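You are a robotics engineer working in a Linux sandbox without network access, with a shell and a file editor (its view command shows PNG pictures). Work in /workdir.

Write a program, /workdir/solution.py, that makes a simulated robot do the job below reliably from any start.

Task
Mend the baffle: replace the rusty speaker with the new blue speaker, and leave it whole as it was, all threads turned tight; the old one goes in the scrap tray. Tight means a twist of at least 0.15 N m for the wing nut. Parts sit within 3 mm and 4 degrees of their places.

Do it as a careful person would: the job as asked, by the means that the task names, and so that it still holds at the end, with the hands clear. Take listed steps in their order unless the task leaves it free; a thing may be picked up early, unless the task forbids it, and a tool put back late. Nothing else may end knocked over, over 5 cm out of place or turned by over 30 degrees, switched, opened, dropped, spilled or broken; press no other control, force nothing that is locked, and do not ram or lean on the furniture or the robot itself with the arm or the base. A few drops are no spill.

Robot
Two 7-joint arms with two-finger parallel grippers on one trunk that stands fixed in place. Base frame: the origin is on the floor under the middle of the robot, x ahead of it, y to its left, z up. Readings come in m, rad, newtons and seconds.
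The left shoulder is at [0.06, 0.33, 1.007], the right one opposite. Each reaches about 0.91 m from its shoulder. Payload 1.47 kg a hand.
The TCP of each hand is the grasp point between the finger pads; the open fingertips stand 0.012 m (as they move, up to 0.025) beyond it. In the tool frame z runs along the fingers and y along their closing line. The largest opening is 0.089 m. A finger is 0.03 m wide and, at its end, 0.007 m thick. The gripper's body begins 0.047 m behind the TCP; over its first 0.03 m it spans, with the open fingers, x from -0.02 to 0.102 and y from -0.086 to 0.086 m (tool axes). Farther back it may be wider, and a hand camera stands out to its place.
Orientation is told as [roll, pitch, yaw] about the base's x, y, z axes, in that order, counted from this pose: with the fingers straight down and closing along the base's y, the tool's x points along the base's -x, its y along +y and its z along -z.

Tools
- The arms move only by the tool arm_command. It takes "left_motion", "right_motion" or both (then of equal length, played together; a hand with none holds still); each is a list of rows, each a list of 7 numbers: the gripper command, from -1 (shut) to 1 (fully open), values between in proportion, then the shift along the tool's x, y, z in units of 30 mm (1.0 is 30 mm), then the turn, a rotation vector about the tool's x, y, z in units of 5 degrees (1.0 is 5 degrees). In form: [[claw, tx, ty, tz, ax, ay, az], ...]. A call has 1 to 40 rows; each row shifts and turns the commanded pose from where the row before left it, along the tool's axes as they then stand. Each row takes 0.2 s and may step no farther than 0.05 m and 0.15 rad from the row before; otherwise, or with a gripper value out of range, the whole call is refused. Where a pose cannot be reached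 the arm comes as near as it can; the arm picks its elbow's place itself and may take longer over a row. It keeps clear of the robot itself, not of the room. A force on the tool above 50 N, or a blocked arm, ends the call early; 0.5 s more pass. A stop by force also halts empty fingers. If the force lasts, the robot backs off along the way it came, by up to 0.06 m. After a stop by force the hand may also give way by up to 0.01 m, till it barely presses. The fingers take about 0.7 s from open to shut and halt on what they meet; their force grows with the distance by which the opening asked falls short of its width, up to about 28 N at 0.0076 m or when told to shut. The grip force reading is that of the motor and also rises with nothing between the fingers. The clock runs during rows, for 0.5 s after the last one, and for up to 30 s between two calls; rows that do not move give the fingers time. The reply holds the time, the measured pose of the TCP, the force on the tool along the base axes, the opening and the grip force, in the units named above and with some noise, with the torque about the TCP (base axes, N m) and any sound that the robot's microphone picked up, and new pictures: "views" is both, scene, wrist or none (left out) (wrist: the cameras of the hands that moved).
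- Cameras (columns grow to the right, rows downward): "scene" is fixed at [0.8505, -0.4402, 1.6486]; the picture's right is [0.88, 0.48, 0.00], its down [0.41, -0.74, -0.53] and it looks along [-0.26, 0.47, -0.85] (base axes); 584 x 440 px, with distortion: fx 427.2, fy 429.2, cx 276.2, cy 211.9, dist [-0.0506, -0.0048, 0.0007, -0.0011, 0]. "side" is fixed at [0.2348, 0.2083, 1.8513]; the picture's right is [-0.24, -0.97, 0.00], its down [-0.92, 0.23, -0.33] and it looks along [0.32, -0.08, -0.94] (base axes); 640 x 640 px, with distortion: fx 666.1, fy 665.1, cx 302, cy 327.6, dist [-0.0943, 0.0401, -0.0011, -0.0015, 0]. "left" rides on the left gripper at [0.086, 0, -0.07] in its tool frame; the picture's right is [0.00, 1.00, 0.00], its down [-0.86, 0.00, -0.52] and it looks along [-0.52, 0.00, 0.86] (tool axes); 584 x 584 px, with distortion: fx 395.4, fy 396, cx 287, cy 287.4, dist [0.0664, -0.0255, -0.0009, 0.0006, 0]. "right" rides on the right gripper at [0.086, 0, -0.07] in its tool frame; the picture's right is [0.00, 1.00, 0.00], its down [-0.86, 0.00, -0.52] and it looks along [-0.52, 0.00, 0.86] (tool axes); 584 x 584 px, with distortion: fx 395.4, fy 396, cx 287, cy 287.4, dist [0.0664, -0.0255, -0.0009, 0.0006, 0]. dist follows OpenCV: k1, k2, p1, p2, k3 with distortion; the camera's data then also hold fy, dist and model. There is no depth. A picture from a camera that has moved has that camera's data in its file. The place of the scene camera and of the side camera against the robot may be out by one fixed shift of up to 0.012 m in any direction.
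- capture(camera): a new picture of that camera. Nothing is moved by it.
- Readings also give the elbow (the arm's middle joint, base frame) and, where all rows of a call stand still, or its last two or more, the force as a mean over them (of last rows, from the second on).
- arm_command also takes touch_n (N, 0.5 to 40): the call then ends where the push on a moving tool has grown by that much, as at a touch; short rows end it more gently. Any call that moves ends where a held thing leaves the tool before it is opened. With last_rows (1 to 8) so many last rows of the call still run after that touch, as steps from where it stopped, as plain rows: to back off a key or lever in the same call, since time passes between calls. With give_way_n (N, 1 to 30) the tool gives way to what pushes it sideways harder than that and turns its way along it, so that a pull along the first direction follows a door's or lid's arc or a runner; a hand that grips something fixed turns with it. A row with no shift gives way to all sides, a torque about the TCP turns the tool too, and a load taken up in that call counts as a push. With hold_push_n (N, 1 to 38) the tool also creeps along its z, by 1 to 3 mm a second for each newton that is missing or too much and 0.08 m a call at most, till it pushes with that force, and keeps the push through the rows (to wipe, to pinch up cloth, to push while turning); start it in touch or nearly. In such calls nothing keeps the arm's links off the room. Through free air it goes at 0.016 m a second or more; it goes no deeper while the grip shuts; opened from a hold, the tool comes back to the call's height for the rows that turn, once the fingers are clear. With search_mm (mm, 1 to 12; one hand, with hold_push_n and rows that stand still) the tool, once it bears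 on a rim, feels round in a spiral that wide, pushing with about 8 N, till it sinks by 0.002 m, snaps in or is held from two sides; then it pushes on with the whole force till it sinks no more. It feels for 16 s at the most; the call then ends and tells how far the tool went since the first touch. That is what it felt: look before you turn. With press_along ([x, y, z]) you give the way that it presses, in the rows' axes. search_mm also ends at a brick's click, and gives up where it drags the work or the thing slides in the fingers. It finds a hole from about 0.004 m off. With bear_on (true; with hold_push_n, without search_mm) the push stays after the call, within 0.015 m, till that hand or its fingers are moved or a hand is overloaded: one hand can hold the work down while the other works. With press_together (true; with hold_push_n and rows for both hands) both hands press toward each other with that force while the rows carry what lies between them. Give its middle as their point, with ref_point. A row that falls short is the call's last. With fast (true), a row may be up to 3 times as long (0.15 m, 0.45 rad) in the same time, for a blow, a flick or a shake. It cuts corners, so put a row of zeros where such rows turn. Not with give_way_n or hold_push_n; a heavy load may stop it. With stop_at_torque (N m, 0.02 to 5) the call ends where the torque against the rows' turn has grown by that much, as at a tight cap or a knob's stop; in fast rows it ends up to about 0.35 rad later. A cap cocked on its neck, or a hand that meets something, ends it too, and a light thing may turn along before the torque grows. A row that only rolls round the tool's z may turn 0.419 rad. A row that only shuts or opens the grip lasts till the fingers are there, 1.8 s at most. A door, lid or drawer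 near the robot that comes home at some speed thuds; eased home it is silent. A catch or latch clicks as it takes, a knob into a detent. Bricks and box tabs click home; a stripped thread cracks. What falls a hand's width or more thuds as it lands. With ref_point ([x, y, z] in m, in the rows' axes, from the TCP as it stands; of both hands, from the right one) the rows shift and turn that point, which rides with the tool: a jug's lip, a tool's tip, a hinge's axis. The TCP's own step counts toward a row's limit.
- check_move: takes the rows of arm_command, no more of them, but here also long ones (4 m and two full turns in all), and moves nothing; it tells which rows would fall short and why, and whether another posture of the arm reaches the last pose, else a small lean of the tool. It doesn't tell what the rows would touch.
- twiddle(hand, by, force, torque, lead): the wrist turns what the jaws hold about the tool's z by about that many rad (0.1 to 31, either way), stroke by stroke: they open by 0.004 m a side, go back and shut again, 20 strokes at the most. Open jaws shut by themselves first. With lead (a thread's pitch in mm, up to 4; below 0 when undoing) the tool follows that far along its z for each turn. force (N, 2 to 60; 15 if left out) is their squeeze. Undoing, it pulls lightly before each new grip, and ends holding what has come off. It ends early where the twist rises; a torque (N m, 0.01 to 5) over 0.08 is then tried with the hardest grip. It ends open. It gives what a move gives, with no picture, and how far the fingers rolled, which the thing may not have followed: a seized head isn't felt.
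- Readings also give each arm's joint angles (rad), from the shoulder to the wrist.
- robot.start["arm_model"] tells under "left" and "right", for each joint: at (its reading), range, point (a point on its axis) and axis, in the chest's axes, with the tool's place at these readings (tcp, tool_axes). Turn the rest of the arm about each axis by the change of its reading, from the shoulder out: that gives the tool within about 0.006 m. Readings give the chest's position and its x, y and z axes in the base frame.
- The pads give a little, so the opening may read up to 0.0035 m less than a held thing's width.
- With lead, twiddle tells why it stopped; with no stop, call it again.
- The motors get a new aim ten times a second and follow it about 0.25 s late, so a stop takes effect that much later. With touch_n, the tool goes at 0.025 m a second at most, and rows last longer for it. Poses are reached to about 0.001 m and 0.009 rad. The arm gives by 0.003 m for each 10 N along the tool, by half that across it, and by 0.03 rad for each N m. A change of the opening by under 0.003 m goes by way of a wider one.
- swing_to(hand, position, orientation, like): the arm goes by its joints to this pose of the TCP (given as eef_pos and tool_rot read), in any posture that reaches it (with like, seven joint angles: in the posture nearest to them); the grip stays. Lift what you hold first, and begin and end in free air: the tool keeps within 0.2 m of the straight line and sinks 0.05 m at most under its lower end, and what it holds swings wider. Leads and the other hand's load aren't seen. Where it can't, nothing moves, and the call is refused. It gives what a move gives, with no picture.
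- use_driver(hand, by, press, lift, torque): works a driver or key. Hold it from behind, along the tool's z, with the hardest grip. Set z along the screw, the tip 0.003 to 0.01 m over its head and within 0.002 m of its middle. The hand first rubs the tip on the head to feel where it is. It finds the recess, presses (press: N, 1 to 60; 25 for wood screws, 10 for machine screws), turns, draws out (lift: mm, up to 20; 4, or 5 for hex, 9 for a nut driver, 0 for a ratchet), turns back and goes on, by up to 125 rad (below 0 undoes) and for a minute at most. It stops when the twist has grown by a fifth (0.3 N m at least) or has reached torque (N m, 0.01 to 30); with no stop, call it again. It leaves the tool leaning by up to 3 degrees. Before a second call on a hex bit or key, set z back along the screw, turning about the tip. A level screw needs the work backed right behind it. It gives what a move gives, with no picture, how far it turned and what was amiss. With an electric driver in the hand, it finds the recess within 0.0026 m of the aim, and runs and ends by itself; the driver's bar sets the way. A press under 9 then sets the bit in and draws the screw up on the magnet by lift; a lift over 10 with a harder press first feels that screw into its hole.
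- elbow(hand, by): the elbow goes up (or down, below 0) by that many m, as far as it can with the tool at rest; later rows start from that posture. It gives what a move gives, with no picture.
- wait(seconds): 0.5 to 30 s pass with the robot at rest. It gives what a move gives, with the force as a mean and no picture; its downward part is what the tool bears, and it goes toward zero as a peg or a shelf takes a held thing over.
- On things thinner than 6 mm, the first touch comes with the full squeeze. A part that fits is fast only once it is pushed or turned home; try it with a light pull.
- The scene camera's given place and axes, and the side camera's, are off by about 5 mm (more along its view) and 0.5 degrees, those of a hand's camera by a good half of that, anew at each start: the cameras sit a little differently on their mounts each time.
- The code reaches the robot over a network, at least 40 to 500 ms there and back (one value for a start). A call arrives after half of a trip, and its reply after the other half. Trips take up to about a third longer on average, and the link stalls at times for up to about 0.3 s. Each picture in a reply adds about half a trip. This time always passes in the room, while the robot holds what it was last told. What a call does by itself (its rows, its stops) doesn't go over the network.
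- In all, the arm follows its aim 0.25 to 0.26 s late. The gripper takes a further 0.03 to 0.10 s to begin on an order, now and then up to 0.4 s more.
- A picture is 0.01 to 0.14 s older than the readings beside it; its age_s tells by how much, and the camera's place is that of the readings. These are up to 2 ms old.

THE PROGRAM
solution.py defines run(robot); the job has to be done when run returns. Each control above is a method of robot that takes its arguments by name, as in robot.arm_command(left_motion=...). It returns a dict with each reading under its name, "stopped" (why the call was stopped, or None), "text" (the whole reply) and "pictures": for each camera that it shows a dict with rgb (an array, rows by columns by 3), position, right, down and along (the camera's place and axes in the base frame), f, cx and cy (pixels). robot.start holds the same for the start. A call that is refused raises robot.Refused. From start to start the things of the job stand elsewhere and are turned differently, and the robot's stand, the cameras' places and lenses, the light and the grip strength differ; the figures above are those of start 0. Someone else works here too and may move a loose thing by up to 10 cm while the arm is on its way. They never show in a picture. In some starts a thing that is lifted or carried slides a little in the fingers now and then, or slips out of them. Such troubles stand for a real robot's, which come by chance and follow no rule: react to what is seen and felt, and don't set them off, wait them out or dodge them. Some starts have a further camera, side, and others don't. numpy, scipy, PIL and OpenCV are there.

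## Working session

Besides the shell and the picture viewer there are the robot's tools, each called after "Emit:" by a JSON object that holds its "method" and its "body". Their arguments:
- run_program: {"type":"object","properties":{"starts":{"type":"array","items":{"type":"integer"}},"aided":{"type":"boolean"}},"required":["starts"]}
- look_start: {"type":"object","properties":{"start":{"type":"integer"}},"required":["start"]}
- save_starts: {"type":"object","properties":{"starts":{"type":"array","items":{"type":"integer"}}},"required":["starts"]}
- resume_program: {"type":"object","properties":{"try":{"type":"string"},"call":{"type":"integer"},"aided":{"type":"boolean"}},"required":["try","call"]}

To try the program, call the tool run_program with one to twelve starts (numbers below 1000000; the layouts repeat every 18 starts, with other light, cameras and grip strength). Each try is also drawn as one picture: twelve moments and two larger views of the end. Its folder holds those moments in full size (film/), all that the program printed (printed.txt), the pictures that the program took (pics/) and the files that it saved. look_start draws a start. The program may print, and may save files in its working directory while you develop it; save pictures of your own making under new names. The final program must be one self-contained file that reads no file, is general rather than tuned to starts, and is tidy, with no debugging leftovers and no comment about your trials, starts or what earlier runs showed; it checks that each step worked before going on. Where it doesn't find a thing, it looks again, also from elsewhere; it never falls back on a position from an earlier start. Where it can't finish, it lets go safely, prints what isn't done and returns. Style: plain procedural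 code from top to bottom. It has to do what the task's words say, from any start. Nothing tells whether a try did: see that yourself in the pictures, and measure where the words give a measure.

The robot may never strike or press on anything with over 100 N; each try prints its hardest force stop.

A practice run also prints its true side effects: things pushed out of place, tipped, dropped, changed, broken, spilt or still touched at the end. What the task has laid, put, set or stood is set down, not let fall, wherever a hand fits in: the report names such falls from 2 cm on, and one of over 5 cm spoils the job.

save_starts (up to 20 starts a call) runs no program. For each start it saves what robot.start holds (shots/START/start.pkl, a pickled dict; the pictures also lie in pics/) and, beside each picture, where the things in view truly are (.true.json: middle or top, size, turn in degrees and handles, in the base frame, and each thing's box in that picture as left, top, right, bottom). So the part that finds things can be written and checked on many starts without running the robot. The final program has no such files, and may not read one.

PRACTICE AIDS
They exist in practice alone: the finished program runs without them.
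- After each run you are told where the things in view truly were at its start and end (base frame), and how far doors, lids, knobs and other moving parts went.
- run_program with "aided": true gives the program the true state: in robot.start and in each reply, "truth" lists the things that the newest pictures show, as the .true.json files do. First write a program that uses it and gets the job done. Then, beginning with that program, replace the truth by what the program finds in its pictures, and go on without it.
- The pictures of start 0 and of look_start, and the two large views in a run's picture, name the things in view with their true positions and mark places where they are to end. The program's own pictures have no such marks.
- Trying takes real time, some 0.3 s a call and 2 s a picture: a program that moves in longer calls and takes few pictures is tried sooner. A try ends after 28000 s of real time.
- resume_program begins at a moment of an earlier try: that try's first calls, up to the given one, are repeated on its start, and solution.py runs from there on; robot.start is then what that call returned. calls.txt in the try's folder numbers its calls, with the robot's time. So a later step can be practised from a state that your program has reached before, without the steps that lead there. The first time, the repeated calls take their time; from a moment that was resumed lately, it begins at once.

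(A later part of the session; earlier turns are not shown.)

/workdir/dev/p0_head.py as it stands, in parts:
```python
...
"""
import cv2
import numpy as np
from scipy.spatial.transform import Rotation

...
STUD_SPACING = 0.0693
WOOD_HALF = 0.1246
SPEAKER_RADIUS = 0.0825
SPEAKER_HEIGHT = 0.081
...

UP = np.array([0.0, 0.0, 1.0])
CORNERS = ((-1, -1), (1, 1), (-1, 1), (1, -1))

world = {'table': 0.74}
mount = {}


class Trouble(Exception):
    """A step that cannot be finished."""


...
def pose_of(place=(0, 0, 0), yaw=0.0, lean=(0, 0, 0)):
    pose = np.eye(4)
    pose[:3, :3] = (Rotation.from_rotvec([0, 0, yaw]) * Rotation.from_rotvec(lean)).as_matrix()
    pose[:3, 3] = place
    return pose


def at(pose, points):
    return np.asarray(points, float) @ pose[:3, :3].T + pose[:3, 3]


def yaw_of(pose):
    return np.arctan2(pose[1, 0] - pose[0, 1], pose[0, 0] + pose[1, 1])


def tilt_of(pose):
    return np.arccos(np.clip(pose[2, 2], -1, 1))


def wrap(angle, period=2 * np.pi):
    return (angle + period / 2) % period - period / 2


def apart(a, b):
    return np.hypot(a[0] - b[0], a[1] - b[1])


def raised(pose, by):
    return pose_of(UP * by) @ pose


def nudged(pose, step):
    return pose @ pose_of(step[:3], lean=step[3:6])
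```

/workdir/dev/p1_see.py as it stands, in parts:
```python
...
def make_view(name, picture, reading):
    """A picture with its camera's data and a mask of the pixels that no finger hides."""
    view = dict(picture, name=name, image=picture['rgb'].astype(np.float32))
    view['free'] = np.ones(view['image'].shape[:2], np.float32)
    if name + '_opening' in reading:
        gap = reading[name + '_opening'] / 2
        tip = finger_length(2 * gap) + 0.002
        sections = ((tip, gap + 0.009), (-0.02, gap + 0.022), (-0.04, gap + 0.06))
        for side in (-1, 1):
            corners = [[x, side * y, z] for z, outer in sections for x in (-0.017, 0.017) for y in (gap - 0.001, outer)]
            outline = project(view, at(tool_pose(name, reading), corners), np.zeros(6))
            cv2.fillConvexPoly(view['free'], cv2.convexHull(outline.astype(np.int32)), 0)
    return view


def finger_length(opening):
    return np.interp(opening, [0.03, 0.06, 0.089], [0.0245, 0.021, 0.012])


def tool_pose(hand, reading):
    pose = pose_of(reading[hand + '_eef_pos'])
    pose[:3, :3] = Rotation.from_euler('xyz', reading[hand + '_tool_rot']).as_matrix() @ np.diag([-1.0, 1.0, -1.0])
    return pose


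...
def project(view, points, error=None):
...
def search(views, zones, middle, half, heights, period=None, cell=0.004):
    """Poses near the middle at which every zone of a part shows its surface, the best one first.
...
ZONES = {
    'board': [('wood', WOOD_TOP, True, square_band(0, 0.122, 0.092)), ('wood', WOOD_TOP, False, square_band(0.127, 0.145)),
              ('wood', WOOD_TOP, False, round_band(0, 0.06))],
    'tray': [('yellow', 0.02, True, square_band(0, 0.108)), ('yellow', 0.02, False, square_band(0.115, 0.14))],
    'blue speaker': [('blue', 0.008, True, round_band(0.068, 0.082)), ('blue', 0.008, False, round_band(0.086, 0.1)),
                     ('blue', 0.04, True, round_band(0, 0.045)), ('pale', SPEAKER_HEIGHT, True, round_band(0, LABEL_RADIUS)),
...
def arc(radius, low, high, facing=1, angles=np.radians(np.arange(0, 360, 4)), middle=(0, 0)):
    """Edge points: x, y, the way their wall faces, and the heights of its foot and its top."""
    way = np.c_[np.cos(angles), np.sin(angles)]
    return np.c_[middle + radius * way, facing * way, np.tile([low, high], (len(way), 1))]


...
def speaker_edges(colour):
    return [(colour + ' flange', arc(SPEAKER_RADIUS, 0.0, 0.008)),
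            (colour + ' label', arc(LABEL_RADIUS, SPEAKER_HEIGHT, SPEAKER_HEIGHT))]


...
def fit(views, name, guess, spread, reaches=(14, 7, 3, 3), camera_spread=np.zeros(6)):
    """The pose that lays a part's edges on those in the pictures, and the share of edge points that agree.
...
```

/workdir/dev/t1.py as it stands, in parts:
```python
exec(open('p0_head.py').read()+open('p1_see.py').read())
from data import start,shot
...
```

```bash
cd /workdir/runs; sed -n '/^def run/,$p' 006_start0/solution.py | cut -c1-200; for s in 0 2 4 9; do echo == $s; grep -v "^half" 006_start$s/log.txt | cut -c1-170 | sed -n 8,48p; done
```

```text
def run(robot):
    init(robot);h='left'
    ns,c,y=nuts_true()
    n=ns[np.argmin(np.linalg.norm(ns-[0.06,0.33],axis=1))]
    var={0.197:0,0.154:1,0.089:2,0.214:3}[c[1]]
    Y=down(y+np.pi)
    gs,go=gcmd(0.008),gcmd(0.034)
    swing(h,[*n,0.9],Y)
    move(h,[*n,0.83],Y,g=go)
    move(h,[*n,0.808],Y)
    grip(h,gs)
    z=0.808
    for i in range(7):
        path(h,halfsteps([*n,z],Y,1,0.0004,gs,go)+halfsteps([*n,z+0.0004],Y,1,0.0004,gs,go),'turn',fast=True);z+=0.0008
    shownut(snap(h,'c'),n)
    grip(h,gcmd(0.02))
    zg=0.8060 if var!=2 else 0.8145
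    move(h,[*n,zg],Y)
    grip(h,-1,hold:=2)
    shownut(snap(h,'c1'),n)
    move(h,[*n,zg+0.004],Y,step=0.002,tag='pull',touch_n=5,hold=2)
    shownut(snap(h,'c2'),n)
    move(h,[*n,zg+0.02],Y,step=0.003,tag='pull',touch_n=5,hold=2)
    shownut(snap(h,'c3'),n)
    off=np.array([[0,0],[0.001,0],[0.0,0.0],[0.002,0.001]])[var]
    move(h,[*(n+off),zg+0.012],Y);settle(h,[*(n+off),0])
    move(h,[*(n+off),zg-0.003],Y,step=0.001,tag='lower',touch_n=3,hold=2)
    shownut(snap(h,'c4'),n)
    if pose(h)[0][2]>zg+0.003:
        play(h,[[-1,0,0,0,0,0,0]]*3,'search',hold_push_n=5,search_mm=3)
        shownut(snap(h,'c5'),n)
    grip(h,go)
    shownut(snap(h,'c6'),n)
    z=0.8135
    move(h,[*n,z],Y)
    move(h,[*n,z],Rz(np.pi/2)@Y);move(h,[*n,z],Rz(np.pi)@Y);Y=Rz(np.pi)@Y
    grip(h,gs)
    for i in range(5):
        path(h,halfsteps([*n,z],Y,-1,-0.0004,gs,go)+halfsteps([*n,z-0.0004],Y,-1,-0.0004,gs,go),'turn',fast=True);z-=0.0008
        t=shownut(snap(h,'d%d'%i),n)
    if t['foot_top_z'][0]>0.778:return
    for i in range(6):
        r=path(h,[(gs,np.array([*n,z-0.0004*k/20]),Rz(-np.pi*k/20)@Y) for k in range(1,21)],'tight',stop_at_torque=0.12);z-=0.0004
        shownut(snap(h,'e%d'%i),n)
        if r['stopped']:break
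        path(h,[(go,np.array([*n,z]),Rz(-np.pi*k/7)@Y) for k in range(7,-1,-1)]+[(gs,np.array([*n,z]),Y)],'back',fast=True)
    for i in range(8):
        p,R=st.cmd[h]
        r=move(h,p,Rz(-0.04)@R,tag='more',hold=3)
        if abs(r['left_ft_torque'][2])>0.45:break
    shownut(snap(h,'f'),n)
== 0
turn t26 p 569.2 279.1 809.8 yaw 2.48 F -0.1 -1.4 0.2 T 0.04 0.01 -0.03 op 8.0 gf 0 stopped in row 20 (left hand): the held thing left the tool; the commanded pose is now
== 2
turn t34 p 582.7 277.3 810.4 yaw 1.66 F -0.7 -0.8 -0.1 T 0.01 0.02 0.02 op 4.8 gf 10
turn t43 p 582.8 276.9 811.3 yaw 1.66 F -1.0 0.3 -0.4 T 0.05 0.01 -0.04 op 8.0 gf 0
turn t51 p 583.5 277.2 812.1 yaw 1.66 F 0.5 0.3 -0.1 T 0.00 0.01 -0.02 op 8.0 gf 0
turn t59 p 583.3 277.0 812.5 yaw 1.66 F 0.8 -0.4 0.4 T -0.04 0.02 0.00 op 8.0 gf 0
turn t68 p 582.6 276.9 813.3 yaw 1.66 F -0.9 -0.3 0.4 T -0.02 0.00 -0.01 op 8.6 gf 0
    nut [0.583, 0.278, 0.787] -94.0 0 [0.78, 0.794]
grip t69 p 582.6 276.8 813.3 yaw 1.66 F 0.5 0.1 -0.2 T 0.02 0.00 -0.01 op 20.5 gf 0
 t70 p 582.9 277.0 806.4 yaw 1.66 F -0.2 0.4 0.8 T 0.00 0.01 0.00 op 20.5 gf 0
grip t71 p 582.8 277.0 806.2 yaw 1.66 F -0.5 0.3 0.5 T -0.02 0.02 -0.02 op 11.2 gf 28
    nut [0.583, 0.277, 0.787] -97.0 0 [0.78, 0.794]
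pull t73 p 583.1 276.9 809.5 yaw 1.66 F 0.1 0.4 -0.7 T -0.02 -0.01 0.00 op 11.2 gf 28
    nut [0.583, 0.277, 0.79] -97.0 0 [0.783, 0.797]
pull t76 p 582.9 277.2 826.1 yaw 1.66 F -0.1 -0.5 0.5 T -0.01 0.03 0.03 op 11.2 gf 28
    nut [0.583, 0.277, 0.807] -97.0 0 [0.8, 0.814]
 t77 p 585.5 277.6 817.9 yaw 1.66 F -0.5 -0.6 -0.1 T 0.02 0.03 0.00 op 11.2 gf 28
settle t78 p 585.0 277.7 817.6 yaw 1.66 F -0.5 0.1 0.2 T 0.01 -0.01 0.01 op 11.2 gf 28
settle t78 p 584.3 278.9 817.4 yaw 1.66 F 0.0 -0.3 -0.3 T 0.01 0.01 0.03 op 11.2 gf 27
settle t79 p 584.8 277.4 818.5 yaw 1.66 F 0.6 0.0 0.3 T 0.01 0.05 -0.04 op 11.2 gf 27
settle t80 p 584.5 278.8 817.6 yaw 1.66 F 0.1 0.3 -0.3 T -0.01 -0.04 0.02 op 11.2 gf 28
lower t82 p 584.9 277.9 815.1 yaw 1.66 F -0.3 0.3 1.0 T 0.00 0.01 0.01 op 11.2 gf 28 stopped in row 5 (left hand): the force on the tool changed by as much as was asked; 
    nut [0.585, 0.278, 0.796] -97.0 0 [0.789, 0.803]
search t87 p 582.5 277.3 806.2 yaw 1.66 F 0.0 -0.5 1.8 T 0.02 -0.04 0.00 op 11.2 gf 28 the left tool went since the first touch: [-0.0026, -0.0005, -0.0092] stopped in ro
    nut [0.582, 0.277, 0.787] -97.0 0 [0.78, 0.794]
grip t88 p 582.4 277.3 806.2 yaw 1.66 F 0.0 -0.8 -0.5 T 0.00 0.01 0.00 op 33.7 gf 0
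    nut [0.582, 0.277, 0.787] -97.0 0 [0.78, 0.794]
 t89 p 583.1 277.2 813.3 yaw 1.66 F -0.4 -0.5 -0.6 T 0.02 0.02 -0.02 op 33.7 gf 0
 t93 p 583.1 277.6 813.2 yaw -3.05 F 0.3 -0.8 -0.8 T 0.01 0.03 0.00 op 33.7 gf 0
 t96 p 582.7 277.2 812.8 yaw -1.48 F 0.2 1.0 0.4 T -0.02 0.00 0.02 op 33.7 gf 0
grip t97 p 582.6 276.5 813.2 yaw -1.48 F -0.4 -0.4 -0.2 T -0.01 0.02 -0.04 op 7.8 gf 1
turn t106 p 582.7 277.0 812.8 yaw -1.48 F 0.1 0.3 0.1 T -0.04 0.02 0.00 op 7.3 gf 0
    nut [0.583, 0.277, 0.786] -75.0 0 [0.779, 0.793]
turn t114 p 582.8 277.3 811.6 yaw -1.48 F 0.2 0.0 -0.2 T -0.03 0.00 0.00 op 7.4 gf 0
    nut [0.583, 0.277, 0.785] -74.0 0 [0.778, 0.792]
turn t122 p 582.8 276.9 811.2 yaw -1.48 F -2.4 -1.2 0.6 T 0.03 0.01 0.01 op 8.7 gf 1
    nut [0.582, 0.277, 0.784] -71.0 0 [0.777, 0.791]
turn t131 p 582.7 277.2 809.7 yaw -1.48 F -0.7 0.5 0.4 T 0.04 0.02 0.03 op 8.7 gf 1
    nut [0.582, 0.277, 0.784] -71.0 0 [0.777, 0.791]
turn t140 p 583.4 277.2 808.9 yaw -1.48 F -1.8 -0.2 -0.2 T -0.06 0.02 -0.01 op 9.2 gf 1
    nut [0.583, 0.277, 0.783] -73.0 0 [0.776, 0.79]
tight t144 p 582.7 277.0 809.1 yaw 1.65 F -0.5 -0.5 0.1 T 0.02 0.00 0.03 op 8.9 gf 1
    nut [0.583, 0.277, 0.782] 109.0 0 [0.775, 0.789]
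== 4
turn t31 p 561.1 148.4 810.2 yaw 1.71 F 0.2 -0.4 0.1 T -0.01 0.02 -0.03 op 9.2 gf 0
turn t39 p 560.8 148.8 810.8 yaw 1.71 F -0.1 -0.6 0.3 T -0.01 0.04 -0.01 op 7.1 gf 1
turn t48 p 561.0 148.6 811.8 yaw 1.71 F -2.6 0.1 -0.5 T -0.02 0.01 -0.03 op 7.8 gf 1
turn t56 p 560.9 149.2 812.4 yaw 1.71 F -0.6 0.0 -0.3 T -0.02 0.00 -0.05 op 7.8 gf 1
turn t65 p 560.7 149.1 814.1 yaw 1.71 F -0.4 -0.5 0.1 T -0.02 -0.02 -0.02 op 8.8 gf 0
    nut [0.561, 0.149, 0.787] -96.0 0 [0.78, 0.794]
grip t66 p 560.7 149.1 814.0 yaw 1.71 F -0.3 -0.2 0.1 T -0.01 -0.02 0.00 op 19.9 gf 0
 t67 p 560.9 149.1 814.8 yaw 1.71 F -0.3 0.5 0.3 T -0.02 0.02 -0.07 op 19.9 gf 0
grip t68 p 560.9 149.2 814.8 yaw 1.71 F 0.8 0.1 -0.1 T 0.01 -0.02 -0.01 op 2.5 gf 24
    nut [0.561, 0.149, 0.787] -82.0 0 [0.78, 0.794]
pull t70 p 560.8 149.1 818.3 yaw 1.71 F 1.5 0.5 0.4 T 0.03 -0.01 0.04 op 2.5 gf 24
    nut [0.561, 0.149, 0.79] -82.0 0 [0.783, 0.797]
pull t73 p 561.2 148.7 834.0 yaw 1.71 F -0.8 0.3 -0.8 T 0.03 -0.03 0.01 op 2.5 gf 24
    nut [0.561, 0.148, 0.806] -82.0 0 [0.799, 0.813]
 t74 p 561.2 149.5 826.0 yaw 1.71 F -0.5 -0.2 -0.2 T 0.02 0.00 -0.03 op 2.5 gf 24
settle t75 p 560.5 148.1 826.3 yaw 1.71 F 0.2 0.3 0.3 T 0.00 -0.04 0.01 op 2.5 gf 24
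settle t76 p 561.3 149.7 826.8 yaw 1.71 F -1.3 -0.2 -0.4 T 0.01 0.02 -0.02 op 2.5 gf 24
settle t77 p 561.2 149.6 826.8 yaw 1.71 F 0.6 -0.2 -0.2 T -0.03 0.02 -0.01 op 2.5 gf 24
settle t78 p 560.7 148.2 826.6 yaw 1.71 F 0.1 -0.2 -0.2 T 0.00 -0.02 -0.01 op 2.5 gf 24
lower t80 p 561.1 148.7 819.4 yaw 1.71 F -0.2 0.6 -0.2 T 0.03 0.00 -0.05 op 2.5 gf 24 stopped in row 9 (left hand): the force on the tool changed by as much as was asked;
    nut [0.561, 0.149, 0.791] -82.0 0 [0.784, 0.798]
search t88 p 559.3 149.0 814.8 yaw 1.71 F 0.3 -0.6 -0.1 T -0.02 -0.02 -0.04 op 2.5 gf 24 the left tool went since the first touch: [-0.0014, 0.0001, -0.0001] stopped in r
    nut [0.56, 0.149, 0.787] -82.0 0 [0.78, 0.794]
grip t90 p 559.2 149.1 814.7 yaw 1.71 F -0.8 0.0 0.1 T 0.01 -0.04 0.02 op 34.0 gf 0
    nut [0.56, 0.149, 0.787] -82.0 0 [0.78, 0.794]
 t91 p 560.8 149.3 813.0 yaw 1.71 F 0.4 0.3 0.3 T -0.02 -0.01 0.03 op 34.0 gf 0
 t95 p 561.0 149.9 813.1 yaw -3.00 F -0.1 0.0 -0.5 T 0.01 0.00 0.00 op 34.0 gf 0
 t98 p 560.6 148.5 814.0 yaw -1.43 F 0.0 0.4 0.1 T -0.01 -0.02 0.01 op 34.0 gf 0
grip t99 p 560.6 148.7 813.8 yaw -1.43 F 0.0 0.9 0.4 T 0.02 -0.03 -0.01 op 8.1 gf 0
turn t108 p 560.5 149.2 812.3 yaw -1.43 F 0.1 0.3 -0.1 T -0.02 0.00 -0.06 op 8.1 gf 0
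    nut [0.56, 0.149, 0.786] -80.0 0 [0.779, 0.793]
turn t116 p 560.2 148.5 812.0 yaw -1.43 F -1.4 -0.3 -0.5 T 0.04 0.03 0.05 op 8.5 gf 0
    nut [0.56, 0.149, 0.785] -72.0 0 [0.778, 0.792]
turn t125 p 560.2 148.6 810.8 yaw -1.44 F -2.0 0.1 -0.6 T 0.01 0.07 0.04 op 8.7 gf 1
    nut [0.56, 0.149, 0.784] -70.0 0 [0.777, 0.791]
turn t134 p 560.8 149.4 810.2 yaw -1.43 F 0.0 1.0 -0.6 T 0.03 0.00 -0.01 op 8.6 gf 0
    nut [0.56, 0.149, 0.784] -74.0 0 [0.777, 0.791]
turn t143 p 560.9 149.2 809.3 yaw -1.43 F -1.2 0.4 0.2 T -0.01 0.02 -0.02 op 7.5 gf 0
    nut [0.56, 0.149, 0.783] -75.0 0 [0.776, 0.79]
tight t148 p 559.7 149.2 809.1 yaw 1.71 F -0.7 -0.7 -0.7 T 0.01 -0.01 0.04 op 8.0 gf 1
    nut [0.56, 0.149, 0.782] 110.0 0 [0.775, 0.789]
== 9
turn t30 p 558.1 225.8 810.4 yaw 1.54 F -0.5 0.2 1.4 T 0.03 0.03 -0.05 op 8.6 gf 0
turn t39 p 558.1 226.2 812.6 yaw 1.53 F 0.5 -0.8 0.7 T 0.03 0.00 0.03 op 8.6 gf 0 stopped in row 32 (left hand): the held thing left the tool; the commanded pose is now t
```

```bash
cd /workdir/dev; python - <<'E'
s=open('p0_head.py').read()
s=s.replace('''import cv2
''','''import cv2
import pickle  #DEV
''')
s=s.replace('''WOOD_HALF = 0.1246
''','''WOOD_HALF, BOARD_HALF = 0.1246, 0.137
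''')
s=s.replace('''UP = np.array([0.0, 0.0, 1.0])
CORNERS = ((-1, -1), (1, 1), (-1, 1), (1, -1))

world = {'table': 0.74}
mount = {}


class Trouble(Exception):
    """A step that cannot be finished."""
''','''# The arms: largest opening, wrist behind the TCP, farthest wrist from the shoulder, largest turn of the wrist.
WIDEST, WRIST, REACH, TURN_LIMIT = 0.089, 0.247, 0.702, 2.85
SIDES = {'left': 1, 'right': -1}

UP = np.array([0.0, 0.0, 1.0])
DOWN = np.diag([1.0, -1.0, -1.0, 1.0])
CORNERS = ((-1, -1), (1, 1), (-1, 1), (1, -1))

world = {}  # the robot, its latest readings, the table's height and other facts of the run
seen = {}  # the pose in which each part was last seen
mount = {}  # how each hand's camera sits off its given place
aim, jaws = {}, {}  # the pose and the opening that each hand was last told
load = {}  # for a hand that holds something: its name and the tool's pose when it was gripped


class Setback(Exception):
    """Something did not go as planned."""
''')
s+='''

def rotvec_of(pose):
    return Rotation.from_matrix(pose[:3, :3]).as_rotvec()


def between(pose, other):
    """The other pose in the frame of the first."""
    return np.linalg.inv(pose) @ other


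def squared_up(pose, yaw):
    """The pose of a part that looks alike from four sides, counted from the side nearest to that yaw."""
    return pose @ pose_of(yaw=np.pi / 2 * np.round(wrap(yaw - yaw_of(pose)) / (np.pi / 2)))


def log(*words):  #DEV
    world.setdefault('log', open('log.txt', 'a')).write('%5.0f ' % world['reading']['time'] + ' '.join(str(w) for w in words) + '\\n')  #DEV
    world['log'].flush()  #DEV
def desc(p):  #DEV
    return 'None' if p is None else '(%.1f %.1f %.1f y%.1f t%.1f)' % (*(p[:3, 3] * 1000), np.degrees(yaw_of(p)), np.degrees(tilt_of(p)))  #DEV
def true(view, name, near=None):  #DEV
    name = {'board': 'baffle board', 'tray': 'scrap tray', 'ring': 'clamp ring'}.get(name, name)  #DEV
    things = [t for t in view.get('truth', []) if t['name'] == name and (near is None or apart(t['centre'], near) < 0.03)]  #DEV
    return '[#%d' % view.get('number', -1) + ''.join(' true %.0f %.0f foot %.0f y%s t%s' % (t['centre'][0] * 1000, t['centre'][1] * 1000, t['foot_top_z'][0] * 1000, t['yaw'], t['tilt']) for t in things) + ']'  #DEV
'''
open('p0_head.py','w').write(s)
s=open('p1_see.py').read()
s=s.replace('''        gap = reading[name + '_opening'] / 2
        tip = finger_length(2 * gap) + 0.002
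        sections = ((tip, gap + 0.009), (-0.02, gap + 0.022), (-0.04, gap + 0.06))
        for side in (-1, 1):
            corners = [[x, side * y, z] for z, outer in sections for x in (-0.017, 0.017) for y in (gap - 0.001, outer)]
            outline = project(view, at(tool_pose(name, reading), corners), np.zeros(6))
            cv2.fillConvexPoly(view['free'], cv2.convexHull(outline.astype(np.int32)), 0)
    return view
''','''        gap = reading[name + '_opening'] / 2
        tip = finger_length(2 * gap) + 0.002
        sections = ((tip, gap + 0.009), (-0.02, gap + 0.022), (-0.04, gap + 0.06))
        for side in (-1, 1):
            corners = [[x, side * y, z] for z, outer in sections for x in (-0.017, 0.017) for y in (gap - 0.001, outer)]
            hide(view, at(tool_pose(name, reading), corners))
    return view


def hide(view, points):
    cv2.fillConvexPoly(view['free'], cv2.convexHull(project(view, points).astype(np.int32)), 0)
''')
s=s.replace("arc(SPEAKER_RADIUS, 0.0, 0.008)","arc(SPEAKER_RADIUS, np.nan, 0.008)")
open('p1_see.py','w').write(s)
E
cat > p2_move.py <<'E'


# ---------------------------------------------------------------- moving the arms

def shoulder(hand):
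    return np.array(world['reading']['chest position']) + [0.06, 0.33 * SIDES[hand], 0]


def bearing(hand, place):
    way = place - shoulder(hand)
    return np.arctan2(way[1], way[0])


def pointing(hand, place, turn=0.0, lean=0.0):
    """A tool pose with the fingers down and leaning away from the shoulder; at turn 0 the camera is on the far side."""
    return pose_of(place, bearing(hand, place), (0, -lean, 0)) @ pose_of(yaw=turn) @ DOWN


def turn_of(hand, pose):
    return wrap(yaw_of(pose @ DOWN) - bearing(hand, pose[:3, 3]))


def backed(pose, by):
    return pose @ pose_of(-UP * by)


def stretch(hand, pose):
    return np.linalg.norm(at(pose, -UP * WRIST) - shoulder(hand))


def least_lean(hand, place, back=0.0):
    """How far the tool has to lean to reach a place, or a pose that far back from it."""
    leans = np.arange(0, 0.9, 0.02)
    return next((lean for lean in leans if stretch(hand, backed(pointing(hand, place, 0, lean), back)) <= REACH), leans[-1])


def over_table(place, height):
    return np.array([place[0], place[1], world['table'] + height])


def tool(hand):
    return tool_pose(hand, world['reading'])


def play(hand, waypoints, **options):
    """Runs the tool through (opening, pose) waypoints and returns why it was stopped, or None."""
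    stopped = None
    while waypoints and not stopped:
        rows = []
        for opening, pose in waypoints[:40]:
            step = between(aim[hand], pose)
            rows.append(np.r_[2 * opening / WIDEST - 1, step[:3, 3] / 0.03, rotvec_of(step) / np.radians(5)].tolist())
            aim[hand], jaws[hand] = pose, opening
        waypoints = waypoints[40:]
        world['reading'] = world['robot'].arm_command(**{hand + '_motion': rows}, **options)
        stopped = world['reading']['stopped']
        miss = between(aim[hand], tool(hand))
        trust = 1.0 if stopped or 'hold_push_n' in options else 0.35
        r = world['reading']; world['calls'] = world.get('calls', 0) + 1  #DEV
        log('    .', world['calls'], hand[0], len(rows), desc(tool(hand) @ DOWN), 'miss', ((tool(hand) - aim[hand])[:3, 3] * 1000).round(1), 'F', r[hand + '_wrist_force'], 'T', r[hand + '_ft_torque'], 'op %.1f gf %.0f' % (r[hand + '_opening'] * 1000, r[hand + '_grasp_force']), 'j7 %.2f' % r[hand + '_joint angles'][6], *[l[:110] for l in r['text'].split('\n') if not l.startswith(('left_', 'right_', 'chest', 'time', 'left joints allow', 'right joints allow'))])  #DEV
        aim[hand] = nudged(aim[hand], trust * np.r_[miss[:3, 3], rotvec_of(miss)])
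    return stopped


def route(hand, goal, step):
    """Poses on a straight line to the goal; the wrist turns the way that keeps it off its stops."""
    ends = []
    for pose in (aim[hand], goal):
        heading = bearing(hand, pose[:3, 3]) + turn_of(hand, pose)
        ends.append(np.r_[pose[:3, 3], heading, rotvec_of(pose_of(yaw=-heading) @ pose @ DOWN)])
    change = ends[1] - ends[0]
    count = int(max(np.linalg.norm(change[:3]), abs(change[3]) / 8 + np.linalg.norm(change[4:]) / 3) / step) + 1
    return [pose_of(row[:3], row[3], row[4:]) @ DOWN for row in np.linspace(*ends, count + 1)[1:]]


def move(hand, goal, step=0.018, opening=None, **options):
    opening = jaws[hand] if opening is None else opening
    return play(hand, [(opening, pose) for pose in route(hand, goal, step)], fast=step > 0.018, **options)


def shift(hand, by, step=0.018, **options):
    offsets = np.linspace(np.zeros(3), by, int(np.linalg.norm(by) / step) + 2)[1:]
    return play(hand, [(jaws[hand], pose_of(offset) @ aim[hand]) for offset in offsets], **options)


def grip(hand, opening):
    play(hand, [(opening, aim[hand])])


def ease(hand, goal, touch=5):
    """Moves slowly through a space that ought to be free."""
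    if move(hand, goal, step=0.005, touch_n=touch):
        raise Setback('something is in the way of the %s hand' % hand)


def rise(hand):
    """Takes the hand up till its fingertips are clear of every part."""
    gap = world['table'] + CLEAR_HEIGHT - aim[hand][2, 3]
    if gap > 0.003:
        shift(hand, UP * gap)


def travel(hand, goal, opening):
    """Takes the empty hand up over the parts, across, and down to the goal."""
    gap = world['table'] + CLEAR_HEIGHT - goal[2, 3]
    if apart(aim[hand][:3, 3], goal[:3, 3]) > 0.005 or gap <= 0:
        rise(hand)
        if move(hand, raised(goal, max(gap, 0)), 0.04, opening):
            raise Setback('the %s arm is blocked' % hand)
    else:
        move(hand, raised(goal, max(aim[hand][2, 3] - goal[2, 3], 0)), 0.04, opening)
    if gap > 0:
        ease(hand, goal)


def rest_pose(hand):
    return pointing(hand, shoulder(hand) + [0.31, 0.11 * SIDES[hand], 0.06])


def unfold(hand):
    """Brings an arm to rest in the posture from which its wrist can turn freely both ways."""
    goal = rest_pose(hand)
    shift(hand, goal[:3, 3] - aim[hand][:3, 3], step=0.04)
    posture = [-SIDES[hand] * bearing(hand, goal[:3, 3]), -0.5, 0, 2.3, 0, 1.35, 0]
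    angles = Rotation.from_matrix(goal[:3, :3] @ np.diag([-1.0, 1.0, -1.0])).as_euler('xyz')
    world['reading'] = world['robot'].swing_to(hand=hand, position=goal[:3, 3].tolist(), orientation=angles.tolist(), like=posture)
    aim[hand] = tool(hand)
    world['calls'] += 1; log('unfold', hand, world['reading'][hand + '_joint angles'], world['reading']['stopped'])  #DEV


def rest(hand):
    travel(hand, rest_pose(hand), WIDEST)


# ---------------------------------------------------------------- looking for parts

def snap(camera):
    reply = world['robot'].capture(camera=camera)
    view = make_view(camera, reply['pictures'][camera], world['reading'])
    world['calls'] += 1; view['number'] = world['calls']; view['truth'] = reply.get('truth', [])  #DEV
    pickle.dump((camera, dict(reply['pictures'][camera], rgb=cv2.imencode('.png', reply['pictures'][camera]['rgb'])[1]), {k: v for k, v in world['reading'].items() if k != 'pictures'}, view['truth'], dict(mount), dict(seen), dict(aim), dict(jaws), dict(load), {k: v for k, v in world.items() if k not in ('robot', 'log', 'reading')}), open('v%04d.pkl' % view['number'], 'wb'))  #DEV
    return view


def look(hand, place, back=0.2, turn=0.0):
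    travel(hand, backed(pointing(hand, place, turn, least_lean(hand, place, back)), back), WIDEST)
    return snap(hand)


def fixed_views():
    return [snap(camera) for camera in world['fixed cameras']]


def likely_poses(views, name, middle, half, cell=0.004):
    """Up to three different poses at which a part may lie."""
    period, levels, _, _ = SIGHT[name]
    poses = []
    for _, pose in search(views, ZONES[name], middle, half, world['table'] + np.array(levels), period, cell):
        on_board = name == 'tray' and apart(pose[:3, 3], seen['board'][:3, 3]) < 0.2
        if not on_board and all(apart(pose[:3, 3], other[:3, 3]) > 0.03 for other in poses):
            poses.append(pose)
    return poses[:3]


def confirm(view, name, guess):
    """The exact pose of a part that is about as guessed, or None."""
    _, _, spread, enough = SIGHT[name]
    pose, agree = fit([view], name, guess, spread)
    log('  fit', name, desc(pose), 'agree %.2f' % agree, 'from', desc(guess), true(view, name))  #DEV
    return pose if agree >= enough else None


def spot(view, name, near):
    """The pose of a part that shows near that place in a picture, or None."""
    for guess in likely_poses([view], name, near, 0.16):
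        pose = confirm(view, name, guess)
        if pose is not None:
            return squared_up(pose, yaw_of(seen[name])) if SIGHT[name][0] else pose
    return None


def table_wide(views, name):
    return likely_poses(views, name, shoulder('left') + [0.54, -0.18, 0], 0.7, 0.006)


def places_to_try(hand, name):
    """Where to look for a part, with the distance and the wrist's turn: first where it was, then all over the table."""
    yield seen[name][:3, 3], 0.2, 0.0
    yield seen[name][:3, 3], 0.3, 1.2
    sweep = [look(hand, over_table(shoulder(hand) + [0.52, y, 0], 0), 0.34) for y in (0.3, 0, -0.3)]
    rest(hand)
    for pose in table_wide(sweep + fixed_views(), name):
        if apart(pose[:3, 3], shoulder(hand)) < 1:
            yield pose[:3, 3], 0.3, 0.0


def find(hand, name):
    """The pose of a part as the hand's camera sees it from close above."""
    for place, back, turn in places_to_try(hand, name):
        world['view'] = look(hand, place, back, turn)
        pose = spot(world['view'], name, place)
        if pose is not None and (back > 0.2 or apart(pose[:3, 3], place) > 0.03):
            world['view'] = look(hand, pose[:3, 3])
            pose = spot(world['view'], name, pose[:3, 3])
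        if pose is not None:
            seen[name] = pose
            return pose
    raise Setback('the %s is nowhere to be seen' % name)


# ---------------------------------------------------------------- holding parts

def check_hold(hand):
    name, reading = load[hand][0], world['reading']
    low, high = GRIP_WIDTHS[name.split()[-1]]
    if not low < reading[hand + '_opening'] < high or reading[hand + '_grasp_force'] < 6:
        raise Setback('the %s is not in the fingers' % name)


def take_hold(hand, name):
    grip(hand, 0)
    load[hand] = name, tool(hand)
    check_hold(hand)


def release(hand, opening):
    grip(hand, opening)
    load.pop(hand, None)


def pick_up(hand, name, hold, opening):
    """Grips a part so that it has the pose `hold` in the tool's frame, and returns the hold as it turned out."""
    travel(hand, backed(seen[name] @ np.linalg.inv(hold), 0.055), opening)
    part = confirm(snap(hand), name, seen[name])
    if part is None:
        raise Setback('the %s is no longer where it was' % name)
    ease(hand, part @ np.linalg.inv(hold))
    take_hold(hand, name)
    return between(tool(hand), part)


def lift(hand, by, pull):
    """Lifts what the hand holds, gently at first; it must come up with no more than that pull."""
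    if shift(hand, UP * min(by, 0.025), step=0.003, touch_n=pull):
        check_hold(hand)
        raise Setback('the %s is stuck' % load[hand][0])
    if by > 0.025:
        shift(hand, UP * (by - 0.025), step=0.012)
    check_hold(hand)


def measure_hold(hand, hold):
    """Looks at the part in the hand, which may have slid, and returns its pose in the tool's frame."""
    check_hold(hand)
    name, world['view'] = load[hand][0], snap(hand)
    part = confirm(world['view'], name, tool(hand) @ hold)
    if part is None:
        part, _ = fit([world['view']], name, tool(hand) @ hold, SIGHT[name][2], (45, 25, 14))
        part = confirm(world['view'], name, part)
    if part is None:
        raise Setback('the %s has shifted in the fingers' % name)
    log('  hold changed by', (between(tool(hand) @ hold, part)[:3, 3] * 1000).round(1), np.degrees(rotvec_of(between(tool(hand) @ hold, part))).round(1))  #DEV
    return between(tool(hand), part)


def carry(hand, hold, goal):
    """Takes the part in the hand straight to that pose."""
    stopped = move(hand, goal @ np.linalg.inv(hold))
    check_hold(hand)
    if stopped:
        raise Setback('the %s met something on its way' % load[hand][0])


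def lower(hand, hold, goal, touch):
    """Lowers the part in the hand on to that pose till it bears, and returns how far above it it then is."""
    if not move(hand, raised(goal, 0.008) @ np.linalg.inv(hold), step=0.004, touch_n=touch):
        shift(hand, -UP * 0.014, step=0.0012, touch_n=touch)
    check_hold(hand)
    return (tool(hand) @ hold)[2, 3] - goal[2, 3]


def feel_in(hand, hold, goal, push, width):
    """Feels round for the opening that the part has just missed, and returns how far above its goal it then is."""
    play(hand, [(0, aim[hand])] * 3, hold_push_n=push, search_mm=width, press_along=(-UP @ aim[hand][:3, :3]).tolist())
    check_hold(hand)
    return (tool(hand) @ hold)[2, 3] - goal[2, 3]


def back_off(hand):
    """Frees a hand after a setback: what it still holds goes back where it came from."""
    if hand in load and world['reading'][hand + '_opening'] > 0.0012:
        name, origin = load[hand]
        if apart(origin[:3, 3], aim[hand][:3, 3]) > 0.006:
            height = max(origin[2, 3] + LIFT_BACK[name.split()[-1]], aim[hand][2, 3])
            shift(hand, UP * (height - aim[hand][2, 3]), step=0.005, touch_n=15)
            move(hand, raised(origin, height - origin[2, 3]))
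        if aim[hand][2, 3] > origin[2, 3] + 0.001:
            move(hand, raised(origin, -0.004), step=0.003, touch_n=4)
    if hand in load:
        release(hand, min(world['reading'][hand + '_opening'] + 0.018, WIDEST))
    rise(hand)
E
```

```text
(no output)
```

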